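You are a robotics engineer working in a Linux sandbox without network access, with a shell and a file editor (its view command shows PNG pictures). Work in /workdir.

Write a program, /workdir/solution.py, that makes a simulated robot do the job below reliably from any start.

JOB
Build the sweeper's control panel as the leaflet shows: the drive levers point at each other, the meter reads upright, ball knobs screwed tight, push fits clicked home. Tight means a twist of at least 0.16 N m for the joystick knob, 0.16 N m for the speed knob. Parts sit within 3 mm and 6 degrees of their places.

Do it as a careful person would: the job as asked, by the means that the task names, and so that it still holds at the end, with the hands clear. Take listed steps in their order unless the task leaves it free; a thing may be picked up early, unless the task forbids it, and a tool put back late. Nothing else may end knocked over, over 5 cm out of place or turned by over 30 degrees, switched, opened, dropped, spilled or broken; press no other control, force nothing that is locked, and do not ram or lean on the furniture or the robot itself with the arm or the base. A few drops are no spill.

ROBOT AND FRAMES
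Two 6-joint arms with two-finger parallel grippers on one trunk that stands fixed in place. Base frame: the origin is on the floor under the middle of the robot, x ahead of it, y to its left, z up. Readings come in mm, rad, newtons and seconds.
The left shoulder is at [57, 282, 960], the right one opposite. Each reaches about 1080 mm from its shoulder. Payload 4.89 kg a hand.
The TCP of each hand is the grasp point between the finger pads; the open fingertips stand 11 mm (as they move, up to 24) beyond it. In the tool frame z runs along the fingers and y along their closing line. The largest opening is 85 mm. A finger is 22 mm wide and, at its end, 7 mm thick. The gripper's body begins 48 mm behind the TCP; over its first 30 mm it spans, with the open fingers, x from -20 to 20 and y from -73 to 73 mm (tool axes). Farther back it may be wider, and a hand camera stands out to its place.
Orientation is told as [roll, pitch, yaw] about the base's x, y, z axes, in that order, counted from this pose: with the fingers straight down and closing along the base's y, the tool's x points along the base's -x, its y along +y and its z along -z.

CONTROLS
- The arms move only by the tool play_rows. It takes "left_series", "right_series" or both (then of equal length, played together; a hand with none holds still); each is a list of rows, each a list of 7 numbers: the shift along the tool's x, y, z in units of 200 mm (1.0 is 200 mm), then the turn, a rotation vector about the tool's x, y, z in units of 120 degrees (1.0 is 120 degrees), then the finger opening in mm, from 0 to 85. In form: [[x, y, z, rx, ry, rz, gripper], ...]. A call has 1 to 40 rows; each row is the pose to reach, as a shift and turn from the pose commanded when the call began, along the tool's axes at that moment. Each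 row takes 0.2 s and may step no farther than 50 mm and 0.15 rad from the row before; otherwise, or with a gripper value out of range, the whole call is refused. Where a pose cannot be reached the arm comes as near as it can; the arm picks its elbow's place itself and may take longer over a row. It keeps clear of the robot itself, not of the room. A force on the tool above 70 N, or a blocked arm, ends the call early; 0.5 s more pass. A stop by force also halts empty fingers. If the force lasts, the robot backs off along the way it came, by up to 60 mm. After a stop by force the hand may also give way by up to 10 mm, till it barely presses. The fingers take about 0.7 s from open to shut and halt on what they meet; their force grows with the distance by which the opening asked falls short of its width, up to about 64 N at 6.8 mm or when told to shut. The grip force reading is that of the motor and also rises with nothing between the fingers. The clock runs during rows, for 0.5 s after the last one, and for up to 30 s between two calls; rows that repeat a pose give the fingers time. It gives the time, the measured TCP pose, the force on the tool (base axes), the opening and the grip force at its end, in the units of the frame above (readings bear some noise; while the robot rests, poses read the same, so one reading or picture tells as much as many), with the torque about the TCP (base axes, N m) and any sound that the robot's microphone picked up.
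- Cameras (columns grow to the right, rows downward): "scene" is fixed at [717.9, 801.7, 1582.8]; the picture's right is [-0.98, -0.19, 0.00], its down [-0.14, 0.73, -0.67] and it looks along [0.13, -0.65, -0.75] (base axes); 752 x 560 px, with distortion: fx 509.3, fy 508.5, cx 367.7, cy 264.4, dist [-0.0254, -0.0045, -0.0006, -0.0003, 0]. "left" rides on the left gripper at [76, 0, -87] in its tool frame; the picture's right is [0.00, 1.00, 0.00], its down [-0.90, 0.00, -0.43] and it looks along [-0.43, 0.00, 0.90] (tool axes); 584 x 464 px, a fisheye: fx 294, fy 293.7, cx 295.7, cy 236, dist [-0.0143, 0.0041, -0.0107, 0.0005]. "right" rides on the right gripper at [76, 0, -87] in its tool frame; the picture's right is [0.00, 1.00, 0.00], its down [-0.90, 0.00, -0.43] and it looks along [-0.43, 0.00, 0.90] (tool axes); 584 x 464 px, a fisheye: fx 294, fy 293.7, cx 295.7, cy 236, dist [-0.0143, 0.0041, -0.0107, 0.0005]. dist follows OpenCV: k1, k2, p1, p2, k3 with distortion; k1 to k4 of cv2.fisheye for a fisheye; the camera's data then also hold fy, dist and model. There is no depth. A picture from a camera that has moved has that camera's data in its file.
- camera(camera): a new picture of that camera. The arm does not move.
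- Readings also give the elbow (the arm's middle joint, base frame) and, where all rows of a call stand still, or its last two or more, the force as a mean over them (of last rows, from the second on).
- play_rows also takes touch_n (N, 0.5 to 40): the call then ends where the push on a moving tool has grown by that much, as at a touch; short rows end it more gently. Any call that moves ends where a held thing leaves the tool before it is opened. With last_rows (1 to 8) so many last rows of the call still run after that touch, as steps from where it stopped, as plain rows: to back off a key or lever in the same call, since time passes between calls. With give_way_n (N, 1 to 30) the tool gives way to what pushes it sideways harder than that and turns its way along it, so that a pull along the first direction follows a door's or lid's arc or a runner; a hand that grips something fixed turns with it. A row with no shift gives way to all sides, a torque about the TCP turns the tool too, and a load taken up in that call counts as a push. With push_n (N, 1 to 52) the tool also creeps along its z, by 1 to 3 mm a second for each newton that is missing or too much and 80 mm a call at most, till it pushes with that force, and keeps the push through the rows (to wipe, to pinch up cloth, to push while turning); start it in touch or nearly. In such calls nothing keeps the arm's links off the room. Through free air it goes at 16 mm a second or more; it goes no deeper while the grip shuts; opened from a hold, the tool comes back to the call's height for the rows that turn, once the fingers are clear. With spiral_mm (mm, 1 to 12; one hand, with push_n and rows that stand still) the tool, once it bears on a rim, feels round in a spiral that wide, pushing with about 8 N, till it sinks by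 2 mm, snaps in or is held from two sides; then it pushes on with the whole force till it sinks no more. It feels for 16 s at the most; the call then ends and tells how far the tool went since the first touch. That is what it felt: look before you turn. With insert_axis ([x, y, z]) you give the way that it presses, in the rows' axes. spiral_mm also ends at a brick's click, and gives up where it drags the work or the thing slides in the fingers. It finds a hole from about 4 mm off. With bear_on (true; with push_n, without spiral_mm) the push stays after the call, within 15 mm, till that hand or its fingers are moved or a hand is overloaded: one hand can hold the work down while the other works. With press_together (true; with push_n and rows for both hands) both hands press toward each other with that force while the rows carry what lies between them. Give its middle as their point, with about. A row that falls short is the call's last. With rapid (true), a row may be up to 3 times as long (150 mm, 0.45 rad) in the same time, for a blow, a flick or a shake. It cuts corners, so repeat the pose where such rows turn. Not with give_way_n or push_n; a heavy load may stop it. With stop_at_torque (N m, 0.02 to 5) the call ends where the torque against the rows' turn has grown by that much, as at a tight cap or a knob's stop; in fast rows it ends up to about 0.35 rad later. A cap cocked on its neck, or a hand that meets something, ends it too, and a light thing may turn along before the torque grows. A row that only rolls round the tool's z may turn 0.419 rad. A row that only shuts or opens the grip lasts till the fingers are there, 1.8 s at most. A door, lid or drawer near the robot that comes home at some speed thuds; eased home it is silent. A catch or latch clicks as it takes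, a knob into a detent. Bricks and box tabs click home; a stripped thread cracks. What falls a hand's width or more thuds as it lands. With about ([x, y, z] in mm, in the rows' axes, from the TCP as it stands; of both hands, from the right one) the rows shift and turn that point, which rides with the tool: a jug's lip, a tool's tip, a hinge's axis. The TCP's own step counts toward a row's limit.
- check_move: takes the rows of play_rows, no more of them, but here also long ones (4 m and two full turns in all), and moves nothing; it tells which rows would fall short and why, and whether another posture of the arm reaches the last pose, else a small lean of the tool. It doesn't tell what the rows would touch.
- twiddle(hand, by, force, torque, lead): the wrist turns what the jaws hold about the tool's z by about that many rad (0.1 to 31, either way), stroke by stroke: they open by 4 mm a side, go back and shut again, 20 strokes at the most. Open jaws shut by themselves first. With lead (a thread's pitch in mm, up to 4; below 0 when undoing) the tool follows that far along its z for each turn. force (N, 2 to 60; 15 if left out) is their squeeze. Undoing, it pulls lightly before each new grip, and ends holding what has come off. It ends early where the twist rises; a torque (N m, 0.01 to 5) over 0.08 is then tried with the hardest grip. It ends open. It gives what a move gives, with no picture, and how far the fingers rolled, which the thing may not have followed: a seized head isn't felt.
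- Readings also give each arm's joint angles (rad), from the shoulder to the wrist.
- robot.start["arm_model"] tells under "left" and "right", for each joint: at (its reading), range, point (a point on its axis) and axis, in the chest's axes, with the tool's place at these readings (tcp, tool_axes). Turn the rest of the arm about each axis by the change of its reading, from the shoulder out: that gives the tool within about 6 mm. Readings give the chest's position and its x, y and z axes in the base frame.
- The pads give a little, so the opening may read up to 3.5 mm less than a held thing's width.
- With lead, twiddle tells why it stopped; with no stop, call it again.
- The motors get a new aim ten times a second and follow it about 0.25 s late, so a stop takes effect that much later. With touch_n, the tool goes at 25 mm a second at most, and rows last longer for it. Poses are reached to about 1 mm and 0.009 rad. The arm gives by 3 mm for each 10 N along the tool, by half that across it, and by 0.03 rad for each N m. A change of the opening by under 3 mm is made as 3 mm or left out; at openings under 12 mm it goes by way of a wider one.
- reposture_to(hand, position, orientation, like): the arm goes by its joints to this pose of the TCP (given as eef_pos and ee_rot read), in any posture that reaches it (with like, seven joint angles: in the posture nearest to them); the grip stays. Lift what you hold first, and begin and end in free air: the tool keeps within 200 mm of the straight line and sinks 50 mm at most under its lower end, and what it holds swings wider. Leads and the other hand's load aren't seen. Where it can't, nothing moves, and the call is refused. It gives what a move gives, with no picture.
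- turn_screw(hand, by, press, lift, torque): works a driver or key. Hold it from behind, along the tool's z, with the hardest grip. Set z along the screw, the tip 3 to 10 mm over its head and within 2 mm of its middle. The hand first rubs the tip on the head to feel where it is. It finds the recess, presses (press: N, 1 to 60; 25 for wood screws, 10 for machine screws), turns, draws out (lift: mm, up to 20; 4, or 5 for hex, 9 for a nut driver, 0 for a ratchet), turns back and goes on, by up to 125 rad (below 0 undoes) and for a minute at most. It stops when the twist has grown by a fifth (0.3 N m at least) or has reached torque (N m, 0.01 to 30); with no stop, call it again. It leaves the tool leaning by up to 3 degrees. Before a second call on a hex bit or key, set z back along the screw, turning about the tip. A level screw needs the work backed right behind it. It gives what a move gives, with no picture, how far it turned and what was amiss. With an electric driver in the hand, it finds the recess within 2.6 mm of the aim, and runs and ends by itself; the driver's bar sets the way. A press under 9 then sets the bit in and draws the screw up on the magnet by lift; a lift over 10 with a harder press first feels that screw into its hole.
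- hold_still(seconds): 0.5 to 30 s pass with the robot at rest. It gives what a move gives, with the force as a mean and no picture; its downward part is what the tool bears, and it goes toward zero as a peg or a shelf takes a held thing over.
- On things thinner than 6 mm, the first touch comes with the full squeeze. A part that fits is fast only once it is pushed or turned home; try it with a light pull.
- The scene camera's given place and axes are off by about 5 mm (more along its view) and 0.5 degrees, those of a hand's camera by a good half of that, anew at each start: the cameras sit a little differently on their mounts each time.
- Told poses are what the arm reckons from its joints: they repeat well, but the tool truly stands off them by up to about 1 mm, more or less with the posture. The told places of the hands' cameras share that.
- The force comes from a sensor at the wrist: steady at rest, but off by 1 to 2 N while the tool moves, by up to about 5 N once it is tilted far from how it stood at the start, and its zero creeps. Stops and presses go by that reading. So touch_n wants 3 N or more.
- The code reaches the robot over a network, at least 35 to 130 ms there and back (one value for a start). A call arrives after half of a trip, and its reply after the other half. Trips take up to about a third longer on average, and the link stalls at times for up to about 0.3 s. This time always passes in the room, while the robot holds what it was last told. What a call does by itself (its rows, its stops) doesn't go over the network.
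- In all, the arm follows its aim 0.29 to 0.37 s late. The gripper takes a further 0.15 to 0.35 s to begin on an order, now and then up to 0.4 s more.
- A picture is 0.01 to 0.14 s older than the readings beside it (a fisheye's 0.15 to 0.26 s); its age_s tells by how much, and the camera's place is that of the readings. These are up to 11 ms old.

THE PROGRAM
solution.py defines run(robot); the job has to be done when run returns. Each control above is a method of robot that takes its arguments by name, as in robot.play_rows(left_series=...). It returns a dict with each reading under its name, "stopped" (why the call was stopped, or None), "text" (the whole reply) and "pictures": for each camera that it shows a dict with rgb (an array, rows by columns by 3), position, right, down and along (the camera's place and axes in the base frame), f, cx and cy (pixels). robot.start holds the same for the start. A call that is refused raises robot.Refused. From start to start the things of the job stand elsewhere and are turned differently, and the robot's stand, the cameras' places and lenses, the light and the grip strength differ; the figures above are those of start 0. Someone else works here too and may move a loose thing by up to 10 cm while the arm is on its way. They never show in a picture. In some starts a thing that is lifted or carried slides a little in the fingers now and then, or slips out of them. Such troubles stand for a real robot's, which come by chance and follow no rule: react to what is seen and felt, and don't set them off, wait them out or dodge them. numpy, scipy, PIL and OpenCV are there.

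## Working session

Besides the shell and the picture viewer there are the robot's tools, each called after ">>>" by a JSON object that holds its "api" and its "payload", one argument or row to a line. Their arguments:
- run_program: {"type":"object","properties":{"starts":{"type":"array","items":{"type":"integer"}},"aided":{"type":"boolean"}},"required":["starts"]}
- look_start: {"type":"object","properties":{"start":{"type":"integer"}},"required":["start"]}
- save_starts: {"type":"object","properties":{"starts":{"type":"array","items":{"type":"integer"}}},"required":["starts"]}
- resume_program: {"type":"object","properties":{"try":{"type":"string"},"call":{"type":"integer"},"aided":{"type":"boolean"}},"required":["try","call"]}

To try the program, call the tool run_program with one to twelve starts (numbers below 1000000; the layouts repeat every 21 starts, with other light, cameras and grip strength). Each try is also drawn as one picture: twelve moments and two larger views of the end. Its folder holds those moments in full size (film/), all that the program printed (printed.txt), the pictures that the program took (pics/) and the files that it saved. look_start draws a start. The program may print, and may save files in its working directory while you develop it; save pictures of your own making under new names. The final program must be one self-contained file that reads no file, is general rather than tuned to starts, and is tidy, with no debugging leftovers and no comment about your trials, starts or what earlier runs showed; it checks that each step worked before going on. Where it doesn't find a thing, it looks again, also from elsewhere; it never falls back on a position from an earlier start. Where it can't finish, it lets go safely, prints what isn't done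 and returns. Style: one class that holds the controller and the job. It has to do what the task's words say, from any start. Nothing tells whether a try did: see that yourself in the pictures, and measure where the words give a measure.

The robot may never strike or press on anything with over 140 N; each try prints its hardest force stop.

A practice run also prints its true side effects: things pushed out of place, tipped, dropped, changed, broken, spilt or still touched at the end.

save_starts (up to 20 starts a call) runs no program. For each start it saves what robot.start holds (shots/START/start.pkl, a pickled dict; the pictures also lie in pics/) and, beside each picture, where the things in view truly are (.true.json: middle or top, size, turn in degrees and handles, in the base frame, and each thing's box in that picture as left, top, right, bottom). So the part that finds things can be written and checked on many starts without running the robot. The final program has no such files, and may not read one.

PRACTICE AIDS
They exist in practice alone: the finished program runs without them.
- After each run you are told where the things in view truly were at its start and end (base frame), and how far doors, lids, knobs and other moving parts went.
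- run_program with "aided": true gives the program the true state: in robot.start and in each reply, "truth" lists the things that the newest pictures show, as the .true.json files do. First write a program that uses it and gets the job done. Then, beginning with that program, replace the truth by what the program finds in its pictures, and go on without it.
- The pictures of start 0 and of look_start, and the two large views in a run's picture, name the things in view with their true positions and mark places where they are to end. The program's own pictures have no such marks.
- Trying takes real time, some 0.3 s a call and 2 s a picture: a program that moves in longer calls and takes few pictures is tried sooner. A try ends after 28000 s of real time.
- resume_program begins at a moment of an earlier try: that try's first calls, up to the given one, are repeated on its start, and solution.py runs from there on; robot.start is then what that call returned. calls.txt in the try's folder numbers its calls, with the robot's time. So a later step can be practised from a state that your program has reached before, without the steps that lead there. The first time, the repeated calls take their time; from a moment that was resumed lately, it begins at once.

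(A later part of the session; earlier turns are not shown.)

```bash
cd /workdir/dev; cat src/40_pictures.py src/45_finding.py
```

```text
# ---------------------------------------------------------------- pictures

def in_pixels(view, points):
    """Projects points of the base frame through the fisheye lens."""
    c = (np.asarray(points, float) - view.pose[:3, 3]) @ view.pose[:3, :3]
    radial = np.hypot(c[..., 0], c[..., 1]) + 1e-9
    angle = np.minimum(np.arctan2(radial, c[..., 2]), 1.35)
    a2, k = angle * angle, view.dist
    scale = angle * (1 + a2 * (k[0] + a2 * (k[1] + a2 * (k[2] + a2 * k[3])))) / radial
    return c[..., :2] * scale[..., None] * view.focal + view.centre


def sample(image, pixels):
    """The image's values at these pixels, in their arrangement."""
    flat = np.asarray(pixels, np.float32).reshape(-1, 2)
    grid = np.resize(flat, (len(flat) // 512 + 1, 512, 2))
    values = cv2.remap(image, grid, None, cv2.INTER_LINEAR).reshape(-1, *image.shape[2:])
    return values[:len(flat)].reshape(*np.shape(pixels)[:-1], *image.shape[2:])


def draw_hull(mask, view, points):
    """Marks where a convex body lies in a picture."""
    corners = points[cv2.convexHull(in_pixels(view, points).astype(np.float32), returnPoints=False).ravel()]
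    between = corners[:, None] + (np.roll(corners, -1, 0) - corners)[:, None] * np.linspace(0, 0.8, 5)[:, None]
    cv2.fillPoly(mask, [np.round(in_pixels(view, between).reshape(-1, 2) * 8).astype(np.int32)], 1, shift=3)


def hidden_by(view, things, counts=lambda colour, points: True):
    """The picture's blind places: its rim, the gripper and what counts of these (shape, pose) pairs."""
    mask = np.zeros(view.blind.shape, np.uint8)
    for body, T in things:
        for piece in body.solids:
            points = carry(T, piece.points)
            if unit(points.mean(0) - view.pose[:3, 3]) @ view.pose[:3, 2] > 0.3 and counts(piece.colour, points):
                draw_hull(mask, view, points)
    return np.maximum(view.blind, cv2.dilate(mask, np.ones((5, 5), np.uint8)))


def shown(blind, pixels):
    return sample(1.0 - blind.astype(np.float32), pixels) > 0.99


def tints(rgb):
    """Log brightness, red over green and green over blue of white-balanced colours."""
    total = rgb.sum(-1)
    return np.stack([np.log(total / 3 + 0.03), (rgb[..., 0] - rgb[..., 1]) / (total + 0.2),
                     (rgb[..., 1] - rgb[..., 2]) / (total + 0.2)], -1)


def make_view(picture, tool, opening, mount, white):
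    """A picture with its camera's corrected pose, its blind places and its balanced colours."""
    told = frame(picture["position"], np.column_stack([picture["right"], picture["down"], picture["along"]]))
    view = Record(told=told, pose=told @ mount_error(mount), tool=tool, dist=picture["dist"], raw=picture["rgb"],
                  focal=np.array([picture["f"], picture["fy"]]), centre=np.array([picture["cx"], picture["cy"]]))
    rows, columns = np.indices(view.raw.shape[:2])
    blind = (np.hypot(columns - view.centre[0], rows - view.centre[1]) > 0.985 * view.focal[0]).astype(np.uint8)
    blind[:3], blind[-3:], blind[:, :3], blind[:, -3:] = 1, 1, 1, 1
    for hull in gripper_hulls(opening):
        draw_hull(blind, view, carry(tool, hull))
    view.blind = cv2.dilate(blind, np.ones((7, 7), np.uint8))
    balance(view, white)
    return view


def mount_error(mount):
    return frame(mount[:3], turn(mount[3:] / 200))


def balance(view, white):
    view.rgb = (view.raw / white).astype(np.float32)
    view.tint = tints(cv2.GaussianBlur(view.rgb, (0, 0), 0.9))
    view.likeness = {}


def unlikeness(tint, colour):
    """How far tints lie outside a colour's range, in units of its slack."""
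    low, high, slack = COLOURS[colour]
    return np.linalg.norm((tint - np.clip(tint, low, high)) / slack, axis=-1)


def likeness(view, colour):
    if colour not in view.likeness:
        view.likeness[colour] = (1 / (1 + unlikeness(view.tint, colour) ** 2)).astype(np.float32)
    return view.likeness[colour]


def outline(view, body, T, blind, spacing=3.0):
    """Points on the edges of a shape that the camera sees between two colours, in the shape's frame."""
    eye = carry(inverse(T), view.pose[:3, 3])
    facing = body.planes[:, :3] @ eye + body.planes[:, 3] > 0
    edges = np.flatnonzero(facing[body.sides[:, 0]] != facing[body.sides[:, 1]])
    start, run = body.ends[edges, 0], body.ends[edges, 1] - body.ends[edges, 0]
    pixel = np.linalg.norm(start + run / 2 - eye, axis=1) / view.focal[0]
    sight = unit(start + run / 2 - eye)
    length = np.cumsum(np.linalg.norm(np.cross(run, sight), axis=1) / pixel)
    marks = np.arange(spacing / 2, length[-1] if len(edges) else 0, spacing)
    index = np.searchsorted(length, marks)
    before = np.r_[0, length][index]
    points = start[index] + run[index] * ((marks - before) / (length[index] - before))[:, None]
    keep = shown(blind, in_pixels(view, carry(T, points))) & (points[:, 2] > body.floor) if len(points) else []
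    points, index = points[keep], index[keep]
    sides = body.sides[edges[index]]
    out = unit(np.cross(run[index], points - eye))
    out *= np.sign((out * (body.planes[sides[:, 0], :3] + body.planes[sides[:, 1], :3])).sum(1))[:, None]
    nudge, depth = out * pixel[index, None], np.linalg.norm(points - eye, axis=1)
    colour = body.colours[body.owner[edges[index]]]
    inner, inner_depth = first_hit(body, eye, unit(points - 0.8 * nudge - eye))
    outer, outer_depth = first_hit(body, eye, unit(points + 1.5 * nudge - eye))
    keep = ((body.colours[inner] == colour) & (body.colours[outer] != colour) & (outer_depth > depth - 3)
            & ~np.isin(colour, UNSEEN))
    return Record(points=points[keep], along=unit(run[index][keep]), out=out[keep], colour=colour[keep])


def edge_normals(view, edge, T):
    at = in_pixels(view, carry(T, edge.points))
    along = unit(in_pixels(view, carry(T, edge.points + 0.3 * edge.along)) - at)
    normal = along[:, ::-1] * [1, -1]
    normal *= np.sign((normal * (in_pixels(view, carry(T, edge.points + 0.3 * edge.out)) - at)).sum(1))[:, None]
    return at, along, normal


def find_edges(view, edge, T, reach):
    """Looks across each outline point for the edge where its colour ends; gives pixels, normals and which were found."""
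    at, along, normal = edge_normals(view, edge, T)
    steps = np.arange(-reach - 2.5, reach + 2.6, 0.5)
    across = at[:, None] + steps[:, None] * normal[:, None]
    profile = sum(sample(view.rgb, across + k * along[:, None]) for k in (-1.2, 0, 1.2)) / 3
    smooth = gaussian_filter1d(profile, 1.5, axis=1)
    strength = np.linalg.norm(gaussian_filter1d(profile, 1.5, axis=1, order=1), axis=2)
    tint, away = tints(smooth), np.zeros(strength.shape)
    for colour in set(edge.colour):
        away[edge.colour == colour] = unlikeness(tint[edge.colour == colour], colour)
    inside, outside = away[:, :-8], away[:, 8:]
    before, here, after = strength[:, 3:-5], strength[:, 4:-4], strength[:, 5:-3]
    steps = steps[4:-4]
    merit = (np.minimum(here / smooth.mean(2)[:, 4:-4].clip(0.15), 0.25) * np.clip(outside - inside + 0.15, 0, 1)
             / (1 + 0.25 * inside ** 2) / (1 + (steps / (reach + 1)) ** 2) * (here >= before) * (here > after))
    pick = np.arange(len(at)), merit.argmax(1)
    curve = np.minimum(before[pick] - 2 * here[pick] + after[pick], -1e-9)
    offset = steps[pick[1]] + np.clip(0.25 * (before[pick] - after[pick]) / curve, -0.5, 0.5)
    return at + offset[:, None] * normal, normal, merit[pick] > 0.006


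def nudged(T, change, pivot):
    """A pose after a shift (mm) and a turn (degrees) about a pivot, both along the base's axes."""
    R = turn(np.radians(change[3:]))
    return frame(pivot + change[:3] + R @ (T[:3, 3] - pivot), R @ T[:3, :3])


def fit_edges(views, body, place, count, reaches, blinds, spacing):
    """Finds the values for which a shape's outline lies on the pictures' edges.

    place(values) gives the shape's pose and sets the views' poses; each value's standard deviation is 1. The
    result tells the pose, how many outline points are in view and what share of them lie on an edge.
    """
    values = np.zeros(count)
    result = Record(pose=place(values), values=values, seen=0, support=0.0, spread=np.eye(count))
    for reach in reaches:
        edges = [outline(view, body, result.pose, blind, spacing) for view, blind in zip(views, blinds)]
        found = [(view, edge.points, *find_edges(view, edge, result.pose, reach))
                 for view, edge in zip(views, edges) if len(edge.points)]
        if not found:
            break

        def misfit(trial):
            T = place(trial)
            return np.concatenate([((in_pixels(view, carry(T, points[ok])) - target[ok]) * normal[ok]).sum(1)
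                                   for view, points, target, normal, ok in found])

        error = misfit(values)
        slope = np.column_stack([(misfit(values + d) - error) * 100 for d in np.eye(count) / 100])
        for width in (reach, reach / 2, reach / 3, 0.7):
            weight = 0.4 / (1 + (error / width) ** 2) ** 2
            spread = np.linalg.inv(slope.T @ (slope * weight[:, None]) + np.eye(count))
            values = values - spread @ (slope.T @ (weight * error) + values)
            error = misfit(values)
        seen = sum(len(edge.points) for edge in edges)
        result = Record(pose=place(values), values=values, seen=seen, spread=spread,
                        support=np.exp(-0.5 * (error / 0.9) ** 2).sum() / seen)
    return result


def fit_pose(views, body, T, freedom, reaches=(6, 3, 2), blinds=None, pivot=None, spacing=3.0):
    """Moves a shape from T onto its edges; the columns of freedom are the likely changes (see nudged)."""
    pivot = carry(T, body.middle) if pivot is None else pivot
    return fit_edges(views, body, lambda values: nudged(T, freedom @ values, pivot), freedom.shape[1], reaches,
                     blinds or [view.blind for view in views], spacing)


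def fit_mount(views, T):
    """Finds the panel's pose, and with it how the camera truly sits on the hand."""
    def place(values):
        for view in views:
            view.pose = view.told @ mount_error(2 * values[3:])
        return nudged(T, freedoms(10, 10, yaw=3) @ values[:3], T[:3, 3])

    blinds = [hidden_by(view, [(PANEL_STEMS, T)]) for view in views]
    fit = fit_edges(views, PANEL_TOP, place, 9, (10, 6, 3, 2), blinds, 5.0)
    return fit, 2 * fit.values[3:]


def freedoms(x=0, y=0, z=0, tip=0, yaw=0):
    spread = np.diag([x, y, z, tip, tip, yaw]).astype(float)
    return spread[:, spread.any(0)]




def flat_grid(z, low, high, step):
    """Points of a level plane between two corners; rows run along y."""
    x, y = np.meshgrid(np.arange(low[0], high[0], step), np.arange(low[1], high[1], step), indexing="ij")
    return np.stack([x, y, np.full(x.shape, z)], -1)


def spot_panel(view):
    """The panel's rough pose, from the pattern of its dark holes."""
    step = 2.5
    grid = flat_grid(PANEL_Z, (450, -500), (1200, 500), step)
    pixels = in_pixels(view, grid)
    seen, light = shown(view.blind, pixels).astype(np.float32), sample(view.tint[..., 0], pixels)
    wide, narrow = (cv2.GaussianBlur(light * seen, (0, 0), size / step)
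                    / (cv2.GaussianBlur(seen, (0, 0), size / step) + 1e-3) for size in (18, 5))
    spots, best = np.clip(wide - narrow, -0.3, 0.3) * seen, (-np.inf, None)
    for yaw in np.radians(np.arange(-135, -45, 1.0)):
        holes = carry(upright(0, 0, 0, yaw), [(x, y, 0) for x, y, _ in HOLES])[:, :2] / step
        score = sum(np.roll(spots, -np.round(hole).astype(int), (0, 1)) for hole in holes)
        if score.max() > best[0]:
            best = score.max(), upright(*grid.reshape(-1, 3)[score.argmax()], yaw)
    return best[1]


def panel_colour(view, T):
    """The colour that the grey panel has in a picture."""
    pixels = in_pixels(view, carry(T, flat_grid(0, (-270, -110), (270, 110), 8).reshape(-1, 3)))
    return np.median(sample(view.raw, pixels)[shown(view.blind, pixels)], axis=0)


def templates(body, yaw, step):
    """For each colour of a shape as seen from above a kernel that rewards it inside and blames it round about."""
    reach = step * np.ceil(np.hypot(*np.abs(body.points[:, :2]).max(0)) / step + 5)
    grid = flat_grid(0, (-reach, -reach), (reach + 1, reach + 1), step)
    local, eye = carry(upright(0, 0, 0, -yaw), grid), UP * 1e4
    near = ((local[..., :2] >= body.low[:2]) & (local[..., :2] <= body.high[:2])).all(-1)
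    hit = np.full(near.shape, -1)
    hit[near] = first_hit(body, eye, unit(local[near] - eye))[0]
    kernels = {}
    for colour in set(body.colours[hit[hit >= 0]]) - set(UNSEEN):
        inside = (body.colours[hit] == colour).astype(np.uint8)
        if inside.sum() * step ** 2 > 60:
            around = cv2.dilate(inside, np.ones((9, 9), np.uint8)) - cv2.dilate(inside, np.ones((3, 3), np.uint8))
            kernels[colour] = (inside / inside.sum() - 0.7 * around / around.sum()).astype(np.float32)
    return kernels


def candidates(views, body, foot, level, yaws, low, high, count):
    """The likeliest poses of an upright shape between two corners; level is the height of its outline."""
    step = 2.0
    grid = flat_grid(foot + level, low, high, step)
    pixels = [in_pixels(view, grid) for view in views]
    seen = [shown(view.blind, where) for view, where in zip(views, pixels)]
    maps = {colour: sum(sample(likeness(view, colour), where) * ok for view, where, ok in zip(views, pixels, seen))
            / (sum(seen) + 0.05).astype(np.float32) for colour in set(body.colours[:-1]) - set(UNSEEN)}
    scores = np.array([np.mean([cv2.filter2D(maps[colour], -1, kernel, borderType=cv2.BORDER_CONSTANT)
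                                for colour, kernel in templates(body, yaw, step).items()], axis=0) for yaw in yaws])
    best, found = scores.max(0), []
    while len(found) < count and best.max() > 0.12:
        i, j = np.unravel_index(best.argmax(), best.shape)
        found.append(upright(*grid[i, j, :2], foot, yaws[scores[:, i, j].argmax()]))
        local = carry(inverse(found[-1]), grid)[..., :2]
        best[(np.abs(local) < np.minimum((body.high - body.low)[:2] / 2 + 6, 30)).all(-1)] = 0
    return found


def agreement(views, body, T, blinds=None):
    """How well a shape's colours match those of the pictures, from 0 to 1."""
    totals = {}
    for view, blind in zip(views, blinds or [view.blind for view in views]):
        eye = carry(inverse(T), view.pose[:3, 3])
        rays = unit(body.samples - eye)
        hit, depth = first_hit(body, eye, rays)
        pixels = in_pixels(view, carry(T, body.samples))
        ok = shown(blind, pixels) & (body.samples[:, 2] > body.floor)
        for colour in set(body.colours[hit[ok & (hit >= 0)]]) - set(UNSEEN):
            totals.setdefault(colour, []).extend(sample(likeness(view, colour), pixels[ok & (body.colours[hit] == colour)]))
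    means = [np.mean(values) for values in totals.values() if len(values) > 5]
    return float(np.mean(means)) if means else 0.0


def top_of(view, T, height, radius):
    """Points of a disc on a part's top, in its frame, and the pixels that show them."""
    points = flat_grid(height, (-radius, -radius), (radius, radius), 0.4).reshape(-1, 3)
    points = points[np.linalg.norm(points[:, :2], axis=1) < radius]
    pixels = in_pixels(view, carry(T, points))
    seen = shown(view.blind, pixels)
    return points[seen, :2], pixels[seen]


def turned_to_slot(view, T):
    """The key switch's pose with x along its dark slot."""
    points, pixels = top_of(view, T, 31, 8)
    if len(points) < 1000:
        return T
    light = sample(view.rgb, pixels).mean(1)
    dark = np.clip(0.7 * np.median(light) - light, 1e-9, None)
    (a, b), (_, c) = np.cov(points.T, aweights=dark)
    return T @ upright(0, 0, 0, np.arctan2(2 * b, a - c) / 2)


def turned_to_mark(view, T):
    """The meter's pose with y toward its red mark."""
    points, pixels = top_of(view, T, 33.3, 27)
    red = points[sample(view.tint[..., 1], pixels) > 0.13] if len(points) else []
    if len(red) < 20:
        return T
    x, y = np.median(red, axis=0)
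    return T @ upright(0, 0, 0, np.arctan2(-x, y))
```

```bash
cd /workdir/dev; cat src/50_motion.py src/55_planning.py
```

```text
class Trouble(Exception):
    """A step did not go as planned."""


class PanelBuilder:
    """The controller and the job."""

    def __init__(self, robot):
        self.robot = robot
        self.state = dict(robot.start)
        self.sounds = ""
        self.arms = {hand: self.read_arm(hand) for hand in HANDS}
        self.opening = {hand: 85.0 for hand in HANDS}
        self.mount = {hand: np.zeros(6) for hand in HANDS}
        self.white = {hand: np.full(3, 128.0) for hand in HANDS}
        self.panel = {hand: None for hand in HANDS}
        self.parts = []
        self.fixtures = {}
        self.held = {hand: None for hand in HANDS}

    # ------------------------------------------------------------ arm model

    def read_arm(self, hand):
        model = self.state["arm_model"][hand]
        chest = frame(self.state["chest position"], np.array(self.state["chest axes"]).T)
        point, tcp = carry(chest, model["point"]), carry(chest, model["tcp"])
        axis = np.array(model["axis"]) @ chest[:3, :3].T
        along = chest[:3, :3] @ np.array(model["tool_axes"][2])
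        hand_length = (tcp - point[5]) @ along
        wrist = tcp - hand_length * along
        links = [np.linalg.norm(np.cross(b - a, axis[1])) for a, b in ((point[1], point[3]), (point[3], point[4]))]
        return Record(base=point[0], offset=(wrist - point[0]) @ axis[1], span=sum(links), hand=hand_length,
                      knuckle=np.linalg.norm(wrist - point[5]), twist=model["range"][6][1])

    def posture(self, hand, p, along):
        """Where the wrist lies for a TCP and a direction of the fingers, and how much reach is left."""
        arm = self.arms[hand]
        wrist = p - arm.hand * along
        d = wrist - arm.base
        bearing = np.arctan2(d[1], d[0]) - np.arcsin(np.clip(arm.offset / np.hypot(d[0], d[1]), -1, 1))
        ahead = np.array([np.cos(bearing), np.sin(bearing), 0.0])
        across = np.array([-ahead[1], ahead[0], 0.0])
        out = unit(np.cross(along, across))
        knuckle = wrist - arm.knuckle * out
        spare = arm.span - np.hypot((knuckle - arm.base) @ ahead, knuckle[2] - arm.base[2])
        return Record(wrist=wrist, knuckle=knuckle, ahead=ahead, across=across, out=out,
                      side=np.cross(out, along), spare=spare)

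    def twist_and_spare(self, hand, T):
        """The last joint's angle at a pose, and the reach that is left there."""
        at = self.posture(hand, T[:3, 3], T[:3, 2])
        return np.arctan2(-T[:3, 0] @ at.side, -T[:3, 0] @ at.out), at.spare

    def reaches(self, hand, T, spare=3.0):
        twist, left = self.twist_and_spare(hand, T)
        return left >= spare and abs(twist) < self.arms[hand].twist - 0.06

    def pose_of(self, hand, p, along, twist):
        """The tool pose with this last joint's angle, drawn in as far as the arm's reach asks for."""
        along = unit(along)
        at = self.posture(hand, p, along)
        for _ in range(3):
            if at.spare < 1.9:
                p = p + (at.spare - 2) * at.ahead
                at = self.posture(hand, p, along)
        x = -np.cos(twist) * at.out - np.sin(twist) * at.side
        return frame(p, np.column_stack([x, np.cross(along, x), along]))

    def within_reach(self, hand, T):
        return self.pose_of(hand, T[:3, 3], T[:3, 2], self.twist_and_spare(hand, T)[0])

    # ------------------------------------------------------------ motion

    def tool(self, hand):
        R = Rotation.from_euler("xyz", self.state[hand + "_ee_rot"]).as_matrix() @ FINGERS_DOWN
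        return frame(self.state[hand + "_eef_pos"], R)

    def width(self, hand):
        return self.state[hand + "_gripper_width"]

    def force(self, hand):
        return np.array(self.state[hand + "_ft_force"])

    def call(self, control, **arguments):
        reply = getattr(self.robot, control)(**arguments)
        self.state.update(reply)
        self.sounds += " ".join(line for line in reply["text"].splitlines() if line.startswith("heard")) + " "
        return reply

    def play(self, hand, poses, opening=None, **options):
        """Plays one row for each pose; returns why the call was stopped, or None."""
        if opening is not None:
            self.opening[hand] = float(np.clip(opening, 0, 85))
        back = inverse(self.tool(hand))
        steps = [back @ T for T in poses]
        rows = [[*map(float, S[:3, 3] / 200), *map(float, rotvec_of(S) / np.radians(120)), self.opening[hand]]
                for S in steps]
        stopped = self.call("play_rows", **{hand + "_series": rows}, **options)["stopped"]
        part = self.held[hand]
        if part is not None and not self.gripping(hand):
            part.pose, part.state, self.held[hand] = self.pose_now(part), "dropped", None
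            raise Trouble("it slipped out of the fingers")
        return stopped

    def gripping(self, hand):
        return self.state[hand + "_grip_force"] > 4 and self.width(hand) > 3

    @staticmethod
    def line(A, B, step=40.0):
        """Poses from A (left out) to B, a row apart."""
        distance, angle = gap(A, B)
        count = max(1, int(np.ceil(max(distance / step, angle / 7.5))))
        spin = rotvec_of(inverse(A) @ B)
        return [frame(A[:3, 3] + (B[:3, 3] - A[:3, 3]) * s, A[:3, :3] @ turn(spin * s))
                for s in np.arange(1, count + 1) / count]

    def sweep(self, hand, A, B, step=40.0):
        """Like line, but the last joint turns within its range."""
        twists = [self.twist_and_spare(hand, T)[0] for T in (A, B)]
        count = len(self.line(A, B, step))
        while True:
            path = [self.pose_of(hand, A[:3, 3] * (1 - s) + B[:3, 3] * s, A[:3, 2] * (1 - s) + B[:3, 2] * s,
                                 twists[0] * (1 - s) + twists[1] * s)
                    for s in np.linspace(0, 1, count + 1)]
            worst = max(gap(a, b)[1] for a, b in zip(path, path[1:]))
            if worst <= 7.5:
                return path
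            count = int(np.ceil(count * worst / 7.4))

    def follow(self, hand, path, opening=None, rest=1):
        """Moves through free air along the poses, and makes sure that the last one is reached."""
        rows, last = [], self.tool(hand)
        for T in path:
            rows += self.line(last, T, 45.0 if self.held[hand] is None else 25.0)
            last = T
        while rows:
            here, count = self.tool(hand), 1
            while count < min(len(rows), 36) and gap(here, rows[count])[1] < 165:
                count += 1
            chunk, rows = rows[:count], rows[count:]
            stopped = self.play(hand, self.line(here, chunk[0], 48.0) + chunk[1:] + chunk[-1:] * (0 if rows else rest),
                                opening)
            distance, angle = gap(self.tool(hand), chunk[-1])
            if stopped or distance > 15 or angle > 5:
                raise Trouble(f"the {hand} arm did not get through: {stopped or 'it fell short'}")

    def settle(self, hand, T, within=0.7):
        """Takes out what is left of a move's error."""
        for _ in range(2):
            distance, angle = gap(self.tool(hand), T)
            if distance < within and angle < 0.35:
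                return
            self.follow(hand, [T])

    def grip(self, hand, opening, rows=3):
        return self.play(hand, [self.tool(hand)] * rows, opening)

    def slide(self, hand, T, touch=8.0):
        """Moves straight to a pose and stops at a touch; tells whether it got there."""
        path = self.line(self.tool(hand), T, 5.0)
        for first in range(0, len(path), 38):
            chunk = path[first:first + 38]
            if self.play(hand, chunk + chunk[-1:], touch_n=touch):
                return False
        return True

    def push(self, hand, most, travel):
        """Presses down on what the hand touches, harder and harder, and eases off again.

        It ends at a click, at the force most, or where the hand has sunk by travel. Tells whether a click was heard.
        """
        start, zero, asked = self.tool(hand), self.force(hand)[2], 0.0
        give = (UP + start[2, 2] * start[:3, 2]) / 2
        while ("snap" not in self.sounds and self.force(hand)[2] - zero < most and asked < most + travel
               and start[2, 3] - self.tool(hand)[2, 3] < travel):
            more = 3.5 if asked else 9.0
            asked += more
            if self.play(hand, [shifted(self.tool(hand), -more * give)] * 4):
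                return "snap" in self.sounds
        if asked:
            self.play(hand, [shifted(start, asked * give + 2 * (self.tool(hand) - start)[:3, 3])] * 3)
        return "snap" in self.sounds

    # ------------------------------------------------------------ planning

    def obstacles(self, hand, but=None):
        """Everything that stands on the bench, as (shape, pose) pairs."""
        panel = self.panel[hand]
        return [*([] if panel is None else [(PANEL_BOX, panel), (PANEL_STEMS, panel)]), *self.fixtures.values(),
                *((part.kind.body, part.pose) for part in self.parts if part is not but and part.state != "held")]

    def hand_spheres(self, hand, T, opening):
        """Spheres that fill the gripper and the wrist."""
        at = self.posture(hand, T[:3, 3], T[:3, 2])
        return np.vstack([placed(T, np.vstack(gripper_spheres(round(opening)))),
                          chain(at.wrist + 45 * T[:3, 2], at.wrist, 48), chain(at.wrist, at.knuckle, 52),
                          chain(at.knuckle, at.knuckle - self.arms[hand].offset * at.across, 52)])

    def room_at(self, hand, T, opening, things):
        """The room round the hand at a pose, and round what it holds."""
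        spheres, part = self.hand_spheres(hand, T, opening), self.held[hand]
        if part is not None:
            skin = carry(T @ part.in_hand, part.kind.body.skin)
            spheres = np.vstack([spheres, np.column_stack([skin, np.ones(len(skin))])])
        return clearance(spheres, things)

    def route(self, hand, A, B, opening):
        """The lowest free way between two poses."""
        things = self.obstacles(hand)
        ends = [self.room_at(hand, T, opening, things) for T in (A, B)]
        best = -np.inf, None
        for rise in (-np.inf, 0, 20, 40, 60, 90, 120, 160, 200):
            height = max(A[2, 3], B[2, 3]) + rise
            corners = [A, *(self.within_reach(hand, shifted(T, UP * max(height - T[2, 3], 0))) for T in (A, B)), B]
            legs = [(P, Q) for P, Q in zip(corners, corners[1:]) if max(gap(P, Q)) > 0.5]
            margin = 0.0
            for T in (T for P, Q in legs for T in self.sweep(hand, P, Q, 12.0)):
                wanted = min(18, *(room - 1 + 0.25 * gap(T, end)[0] * (room > 0) for room, end in zip(ends, (A, B))))
                margin = min(margin, self.room_at(hand, T, opening, things) - wanted)
                if margin < best[0]:
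                    break
            if margin > best[0]:
                best = margin, [T for P, Q in legs for T in self.sweep(hand, P, Q)[1:]]
            if margin >= 0:
                break
        if best[0] < -8:
            raise Trouble(f"there is no free way for the {hand} hand")
        return best[1] + [B]

    def travel(self, hand, T, opening=None):
        """Moves to a pose by a free way."""
        widest = max(self.width(hand), self.opening[hand] if opening is None else opening)
        self.follow(hand, self.route(hand, self.tool(hand), T, widest), opening)

    @staticmethod
    def standoff(kind, hold):
        """How far from a hold the hand must draw back for the fingertips to be clear of the part."""
        skin = carry(inverse(hold.pose), kind.body.skin)
        beside = (np.abs(skin[:, 0]) < 22) & (np.abs(skin[:, 1]) < hold.width / 2 + 20)
        return fingertip(hold.width) - skin[beside, 2].min() + 14

    def room_to_grip(self, hand, part, hold, pose, slack):
        """The least room round the fingers on their way to a part at a pose, when they are open by slack."""
        T, things = pose @ hold.pose, self.obstacles(hand, part)
        opening, distance = min(hold.width + slack, 85), self.standoff(part.kind, hold)
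        room = clearance(self.hand_spheres(hand, T, hold.width), things)
        for share in (0, 0.35, 0.7, 1):
            if room > 0:
                room = min(room, clearance(self.hand_spheres(hand, backed(T, share * distance), opening), things))
        return room

    @staticmethod
    def suits(kind, hold):
        """Whether only the pads touch the part in this hold, and the open fingers get to it."""
        itself = [(kind.body, frame(UP * 1000))]
        T, opening = shifted(hold.pose, UP * 1000), round(min(hold.width + PICK_SLACK, 85))
        body, pads = gripper_spheres(round(hold.width))
        wide = np.vstack(gripper_spheres(opening))
        return (clearance(placed(T, body), itself) > 1 and clearance(placed(T, pads), itself) > -1.5
                and all(clearance(placed(backed(T, d), wide), itself) > 3 for d in (0, 12, 24, 36, 48)))

    def choose_hold(self, part, step, hands):
        """The hand, the hold and the part's final pose that suit best both where it is and where it goes."""
        kind, known, options = part.kind, {}, []

        def once(test, hand, T, *more):
            key = test, hand, (np.round(T, 1) + 0.0).tobytes()
            if key not in known:
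                known[key] = test(hand, T, *more)
            return known[key]

        def twist_if_reached(hand, T, rise):
            if all(self.reaches(hand, shifted(T, UP * z)) for z in (0, rise)):
                return np.degrees(self.twist_and_spare(hand, T)[0])

        def room(hand, T, hold, slack):
            return self.room_to_grip(hand, part, hold, T @ inverse(hold.pose), slack)

        for hand, hold in product(hands, kind.holds):
            there = once(twist_if_reached, hand, part.pose @ hold.pose, kind.hidden + 5)
            for spin in np.arange(0, 360, 360 / (kind.fold or 24)) if there is not None else ():
                goal = self.goal_of(hand, step) @ upright(0, 0, 0, np.radians(spin))
                here = once(twist_if_reached, hand, goal @ hold.pose, step.depth + 12)
                if here is not None:
                    flipped = kind.fold == 2 and goal[:3, 0] @ part.pose[:3, 0] < 0
                    cost = hold.cost + (abs(there) + abs(here) + abs(there - here)) / 30 + 10 * flipped
                    options.append((cost + 15 * hands.index(hand), hand, hold, goal))
        options.sort(key=lambda option: option[0])
        best = np.inf, None
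        for cost, hand, hold, goal in options:
            if cost >= best[0]:
                break
            least = once(room, hand, part.pose @ hold.pose, hold, PICK_SLACK)
            if least > 2 and self.suits(kind, hold):
                least = min(least, 2 * once(room, hand, shifted(goal, UP * step.free) @ hold.pose, hold, DROP_SLACK))
                cost += 4 * max(7 - least, 0)
                if least > 2 and cost < best[0]:
                    best = cost, Record(hand=hand, hold=hold, goal=goal, cost=cost, room=least)
        return best[1]

    def goal_of(self, hand, step):
        return self.panel[hand] @ step.place
```

```bash
cd /workdir/dev; cat src/60_seeing.py src/70_job.py
```

```text
    # ------------------------------------------------------------ seeing

    def look(self, hand):
        picture = self.robot.camera(camera=hand)["pictures"][hand]
        return make_view(picture, self.tool(hand), self.width(hand), self.mount[hand], self.white[hand])

    def look_from(self, hand, x, y, z, yaw=0.0, pitch=0.0):
        """Takes a picture with open fingers; y and yaw are counted toward the hand's own side."""
        self.travel(hand, self.within_reach(hand, tool_at((x, y * SIDE[hand], z), yaw * SIDE[hand], pitch)), 85)
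        return self.look(hand)

    def find_panel(self, hand):
        """Finds the panel and, by turning over it, how the hand's camera sits."""
        for x, y, z in (830, 150, 950), (760, 60, 1020), (860, 250, 1020):
            views = [self.look_from(hand, x, y, z)]
            rough = spot_panel(views[0])
            self.white[hand] = panel_colour(views[0], rough)
            balance(views[0], self.white[hand])
            if fit_mount(views, rough)[0].support > 0.6:
                self.panel[hand] = rough
                break
        else:
            raise Trouble("the panel is not to be seen")
        x, y = carry(rough, (-SIDE[hand] * 80, -10, 0))[:2] * (1, SIDE[hand])
        views += [self.look_from(hand, x - 20, y + 70, 950, -100), self.look_from(hand, x - 20, y + 70, 950, 90),
                  self.look_from(hand, x, y, 865)]
        fit, self.mount[hand] = fit_mount(views, rough)
        self.panel[hand] = fit.pose
        return views

    def blinds(self, hand, views, part, T):
        """For each view what hides a part at a pose, or could be taken for it."""
        body, masks = part.kind.body, []
        things = [(PANEL_STEMS, self.panel[hand])] + [
            (other.kind.body, self.pose_now(other)) for other in self.parts if other is not part]
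        for view in views:
            eye = view.pose[:3, 3]
            distance = np.linalg.norm(carry(T, body.middle) - eye)
            masks.append(hidden_by(view, things, lambda colour, points: colour in body.colours
                                   or np.linalg.norm(points.mean(0) - eye) < distance))
        return masks

    def pose_now(self, part):
        return self.tool(part.hand) @ part.in_hand if part.state == "held" else part.pose

    @staticmethod
    def sightings(views, kind, low, high, count=4):
        """Where parts of a kind stand on the bench between two corners, each with its merit."""
        body, found = sunk(kind.body, kind.hidden), []
        yaws = np.radians(np.arange(-180, 0, 15)) if kind.fold and kind.name != "lock" else [-np.pi / 2]
        for rough in candidates(views, body, BENCH_Z + kind.foot, kind.level, yaws, low, high, count):
            fit = fit_pose(views, body, rough, freedoms(4, 4, tip=3 * (kind.foot > 0), yaw=6 * (len(yaws) > 1)))
            merit = fit.support * min(1, fit.seen / 25) * min(1, 0.45 + agreement(views, body, fit.pose))
            found.append(Record(kind=kind, pose=fit.pose, merit=merit))
        return found

    def find_rack(self, hand, views):
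        """Finds the rack on a hand's side by what stands in it."""
        rack = RACKS[hand]
        low, high = np.sort([(700, SIDE[hand] * -60), (1350, SIDE[hand] * 800)], axis=0)
        whole = sunk(group([(SHAPES[name], T) for name, T in rack.members]), 42)
        pair = group([(SHAPES[name], T) for name, T in rack.members[:2]])
        fits = [fit_pose(views, whole, rough, freedoms(6, 6, yaw=3), (12, 6, 3, 2), spacing=6.0) for rough in
                candidates(views, pair, BENCH_Z, rack.level, np.radians(np.arange(-135, -44, 3)), low, high, 4)]
        best = max(fits, key=lambda fit: fit.support * fit.seen, default=None)
        if best is None or best.support < 0.45:
            return False
        self.fixtures[hand] = rack.body, best.pose
        self.parts += [Record(kind=KINDS[name], pose=best.pose @ T, state="racked") for name, T in rack.members]
        return True

    def missing(self):
        """The kinds of loose parts that have not been found, once for each part."""
        names = [step.kind.name for step in LEAFLET]
        for part in self.parts:
            names.remove(part.kind.name)
        return [KINDS[name] for name in names if name not in ("lever", "rest", "bar")]

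    def find_loose(self, views):
        """Enters the missing parts that these pictures show; views has a list of them for each hand."""
        kinds, found = {kind.name: kind for kind in self.missing()}.values(), []
        for hand, some in views.items():
            things = [(PANEL_BOX, self.panel[hand])] + [(part.kind.body, self.pose_now(part)) for part in self.parts]
            masked = [Record(**{**vars(view), "blind": hidden_by(view, things)}) for view in some]
            low, high = np.sort([(580, SIDE[hand] * -100), (1150, SIDE[hand] * 720)], axis=0)
            found += [sighting for kind in kinds for sighting in self.sightings(masked, kind, low, high)]
        for sighting in sorted(found, key=lambda sighting: -sighting.merit):
            taken = any(gap(sighting.pose, part.pose)[0] < 22 for part in self.parts)
            if sighting.merit > 0.45 and not taken and any(kind is sighting.kind for kind in self.missing()):
                self.parts.append(Record(kind=sighting.kind, pose=sighting.pose, state="loose"))
                if sighting.kind.name == "key":
                    self.fixtures["key"] = KEY_BLOCK, upright(*sighting.pose[:2, 3], BENCH_Z, yaw_of(sighting.pose))

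    def survey(self):
        """Finds the panel, the racks and the loose parts."""
        views = {}
        for hand in HANDS:
            self.take_turn(hand)
            views[hand] = self.find_panel(hand)[:1]
            for spots in RACK_LOOKS[hand]:
                views[hand] += [self.look_from(hand, *spot) for spot in spots]
                if self.find_rack(hand, views[hand]):
                    break
            views[hand] = views[hand][1:] + [self.look_from(hand, *spot) for spot in BENCH_LOOKS[hand]]
        self.find_loose(views)

    def measure(self, hand, part, views):
        """Fits a part that stands free to the pictures."""
        kind = part.kind
        body, blinds = sunk(kind.body, kind.hidden), self.blinds(hand, views, part, part.pose)
        freedom = freedoms(3, 3, tip=2 * (kind.foot > 0), yaw=4 * (kind.fold > 0))
        pivot = carry(part.pose, (0, 0, kind.hidden))
        fit = fit_pose(views, body, part.pose, freedom, (10, 5, 3, 2), blinds, pivot)
        if kind.name == "meter":
            fit = fit_pose(views, body, turned_to_mark(views[-1], fit.pose), freedom, (5, 3, 2), blinds, pivot)
        if kind.name == "lock":
            fit.pose = turned_to_slot(views[-1], fit.pose)
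        fit.agreement = agreement(views, body, fit.pose, blinds)
        return fit

    def measure_in_hand(self, hand, view):
        """Fits the held part to a picture; it may have slid along the fingers or turned between them."""
        part, R = self.held[hand], view.tool[:3, :3]
        T, body, fits = view.tool @ part.in_hand, part.kind.body, []
        spin = T[:3, 0] if part.kind.name in ("rest", "bar") else T[:3, 2] * 2 * (part.kind.fold > 0)
        pivot = carry(T, part.hold.point)
        for shifts, turns, reach in ((1.5, 0.7, 1.0), (0.5, 1.0, 0.5), 10), ((4, 0.5, 4), (0.5, 8, 0.5), 20):
            freedom = np.block([[R * shifts, np.zeros((3, 4))], [np.zeros((3, 3)), R * turns, spin[:, None]]])
            fits.append(fit_pose([view], body, T, freedom, (reach, reach // 2, 3, 2), pivot=pivot))
        self.both = fits
        fit = fits[int(fits[1].support > fits[0].support + 0.3 and fits[1].seen > 25)]
        if part.kind.name == "lock":
            fit.pose = turned_to_slot(view, fit.pose)
        return fit

    def measure_panel(self, hand, view, near):
        """Fits the panel to a picture; the result is at its best near the given point."""
        things = [(PANEL_STEMS, self.panel[hand])] + [(part.kind.body, self.pose_now(part)) for part in self.parts]
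        return fit_pose([view], PANEL_TOP, self.panel[hand], freedoms(1.5, 1.5, yaw=0.3), (5, 3, 2),
                        [hidden_by(view, things)], near, 4.0)

    # ------------------------------------------------------------ handling

    def park(self, hand):
        self.travel(hand, tool_at((540, 520 * SIDE[hand], 1050)), 85)

    def take_turn(self, hand):
        """Gets the other hand out of the way."""
        for other in HANDS:
            if other != hand and gap(self.tool(other), tool_at((540, 520 * SIDE[other], 1050)))[0] > 20:
                self.park(other)

    @staticmethod
    def hands_for(part):
        return list(HANDS if part.pose[1, 3] > 0 else HANDS[::-1])

    def pick_up(self, part, step):
        """Takes a part by a hold that suits its place; returns the plan."""
        for _ in range(3):
            plan = self.choose_hold(part, step, self.hands_for(part))
            if plan is None:
                raise Trouble("no hold suits it")
            hand, hold = plan.hand, plan.hold
            standoff = self.standoff(part.kind, hold)
            self.take_turn(hand)
            self.travel(hand, backed(part.pose @ hold.pose, standoff), hold.width + PICK_SLACK)
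            fit = self.measure(hand, part, [self.look(hand)])
            if fit.support < 0.4:
                part.state = "dropped"
                raise Trouble("it is not where it was")
            distance, angle = gap(fit.pose, part.pose)
            part.pose = fit.pose
            if distance < 6 and angle < 10 and self.reaches(hand, part.pose @ hold.pose, 0):
                break
        self.settle(hand, backed(part.pose @ hold.pose, standoff), 1.5)
        if not self.slide(hand, part.pose @ hold.pose):
            raise Trouble("the fingers met something on their way to it")
        self.settle(hand, part.pose @ hold.pose, 0.8)
        squash = 6 * part.kind.soft
        self.grip(hand, hold.width - 9 - squash)
        if not self.gripping(hand) or not -6 - 1.5 * squash < self.width(hand) - hold.width < 3.5:
            raise Trouble(f"the fingers closed to {self.width(hand):.0f} mm on it")
        part.home, part.hand, part.hold, self.held[hand] = (part.state, part.pose), hand, hold, part
        part.state, part.in_hand = "held", inverse(self.tool(hand)) @ part.pose
        part.in_hand[1, 3] -= carry(part.in_hand, hold.point)[1]
        self.slide(hand, shifted(self.tool(hand), UP * (part.kind.hidden + 10)), 20.0)
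        return plan

    def let_go(self, hand, state):
        part = self.held[hand]
        part.pose, part.state, self.held[hand] = self.pose_now(part), state, None
        self.grip(hand, part.hold.width + DROP_SLACK)
        self.withdraw(hand, self.standoff(part.kind, part.hold))

    def withdraw(self, hand, distance):
        self.slide(hand, self.within_reach(hand, backed(self.tool(hand), distance)), 12.0)

    def lower(self, hand, distance, touch):
        self.slide(hand, shifted(self.tool(hand), -UP * distance), touch)

    def put_back(self, hand):
        """Sets the held part down where it was taken from."""
        part = self.held[hand]
        state, pose = part.home
        rise = part.kind.hidden + 10
        self.travel(hand, shifted(pose, UP * rise) @ inverse(part.in_hand))
        self.lower(hand, rise + 4, 6.0)
        self.let_go(hand, state)
        part.pose = pose

    # ------------------------------------------------------------ fitting

    def aim(self, hand, goal, step):
        """Brings the held part over its place and looks at both; returns the place as seen from there."""
        part = self.held[hand]
        self.travel(hand, shifted(goal, UP * (step.depth + 12)) @ inverse(part.in_hand))
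        view = self.look(hand)
        fit = self.measure_in_hand(hand, view)
        if fit.support > 0.4 and not part.kind.soft:
            part.in_hand = inverse(view.tool) @ fit.pose
        fit = self.measure_panel(hand, view, goal[:3, 3])
        return fit.pose @ inverse(self.panel[hand]) @ goal if fit.support > 0.4 else goal

    def insert(self, hand, goal, step):
        """Lowers the held part into its place, feeling for it where it bears on a rim; tells whether it went in."""
        part = self.held[hand]

        def short():
            return self.pose_now(part)[2, 3] - goal[2, 3] - step.rest

        enough = min((step.depth - step.rest) / 2, 6 + step.free)
        T = goal @ inverse(part.in_hand)
        self.follow(hand, [shifted(T, UP * (step.depth + 6))])
        self.slide(hand, shifted(T, UP * (step.rest - 6)), 5.0)
        spirals = 0
        while short() > enough:
            before = short()
            self.lower(hand, before + 6, 9.0)
            if short() > max(before - 1.5, enough):
                if spirals == 2:
                    return False
                spirals += 1
                self.play(hand, [self.tool(hand)] * 3, push_n=10, spiral_mm=2 + 2 * spirals,
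                          insert_axis=[float(x) for x in -self.tool(hand)[2, :3]])
        self.lower(hand, short() + 6, 8.0)
        return True

    def press_on(self, part):
        """Presses a part home with the fingertips."""
        for hand, press in product(self.hands_for(part), sorted(part.kind.presses, key=lambda press: press.cost)):
            T = part.pose @ press.pose
            if (all(self.reaches(hand, shifted(T, UP * z)) for z in (-16, 20))
                    and abs(self.twist_and_spare(hand, T)[0]) < 1.7
                    and clearance(self.hand_spheres(hand, T, press.width), self.obstacles(hand, part)) > 3):
                self.take_turn(hand)
                self.travel(hand, shifted(T, UP * 20))
                self.grip(hand, press.width)
                self.slide(hand, shifted(T, -UP * 6), 4.0)
                clicked = self.push(hand, 52, 8.0)
                self.slide(hand, shifted(T, UP * 25), 12.0)
                return clicked
        return False

    def screw_tight(self, hand):
        """Turns a knob down its thread till the twist has risen; tells whether it has."""
        for _ in range(6):
            stopped = self.call("twiddle", hand=hand, by=31, force=25, torque=KNOB_TWIST, lead=1.25)["stopped"]
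            if stopped:
                return "torque asked for" in stopped
        return False

    def fasten(self, hand, step):
        """Screws or pushes the held part home; tells whether that worked."""
        if step.fastening == "screw":
            return self.screw_tight(hand)
        if step.fastening == "click":
            return self.push(hand, 46, 1.0)
        if not step.free:
            self.push(hand, 12, 8.0)
        return True

    def inspect(self, hand, part, goal):
        """Fits a part that should sit at its place to a new picture."""
        view, body = self.look(hand), sunk(part.kind.body, PANEL_Z - goal[2, 3])
        return fit_pose([view], body, goal, freedoms(1, 1, 4, 1, 2 * (part.kind.fold > 0)), (10, 5, 3, 2),
                        self.blinds(hand, [view], part, goal))

    def fit_part(self, step):
        """Does one step of the leaflet."""
        part = self.part_for(step)
        plan = self.pick_up(part, step)
        hand, goal = plan.hand, plan.goal
        self.sounds = ""
        for _ in range(3):
            goal = self.aim(hand, goal, step)
            if self.insert(hand, goal, step):
                break
            self.slide(hand, shifted(goal, UP * (step.depth + 12)) @ inverse(part.in_hand), 20.0)
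        else:
            raise Trouble("it does not go in")
        fast = self.fasten(hand, step)
        self.let_go(hand, "fitted")
        part.pose = goal
        fit = self.inspect(hand, part, goal)
        if not fast and step.fastening == "click":
            fast = "snap" in self.sounds or self.press_on(part)
        return fast

    def part_for(self, step):
        """The nearest part that is still to be had for a step; one that is missing is looked for."""
        for part in self.parts:
            if part.state == "dropped":
                self.parts = [other for other in self.parts if other is not part]
                self.seek(part)
        free = [part for part in self.parts if part.kind is step.kind and part.state in ("loose", "racked")]
        if not free:
            raise Trouble("it is not to be found")
        return min(free, key=lambda part: part.pose[0, 3])

    def seek(self, part):
        hand = self.hands_for(part)[0]
        x, y = part.pose[0, 3], part.pose[1, 3] * SIDE[hand]
        self.take_turn(hand)
        views = [self.look_from(hand, x + 30, y, 920), self.look_from(hand, x + 30, y + 40, 920, 90),
                 self.look_from(hand, x + 30, y - 40, 920, -90)]
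        self.find_loose({hand: views})

    def clear_up(self):
        """After a trouble, sets down what is held and draws the hands back."""
        for hand in HANDS:
            if self.held[hand] is not None:
                self.put_back(hand)
            elif self.tool(hand)[2, 3] < 1000:
                self.grip(hand, self.width(hand) + DROP_SLACK)
                self.withdraw(hand, 30)
```

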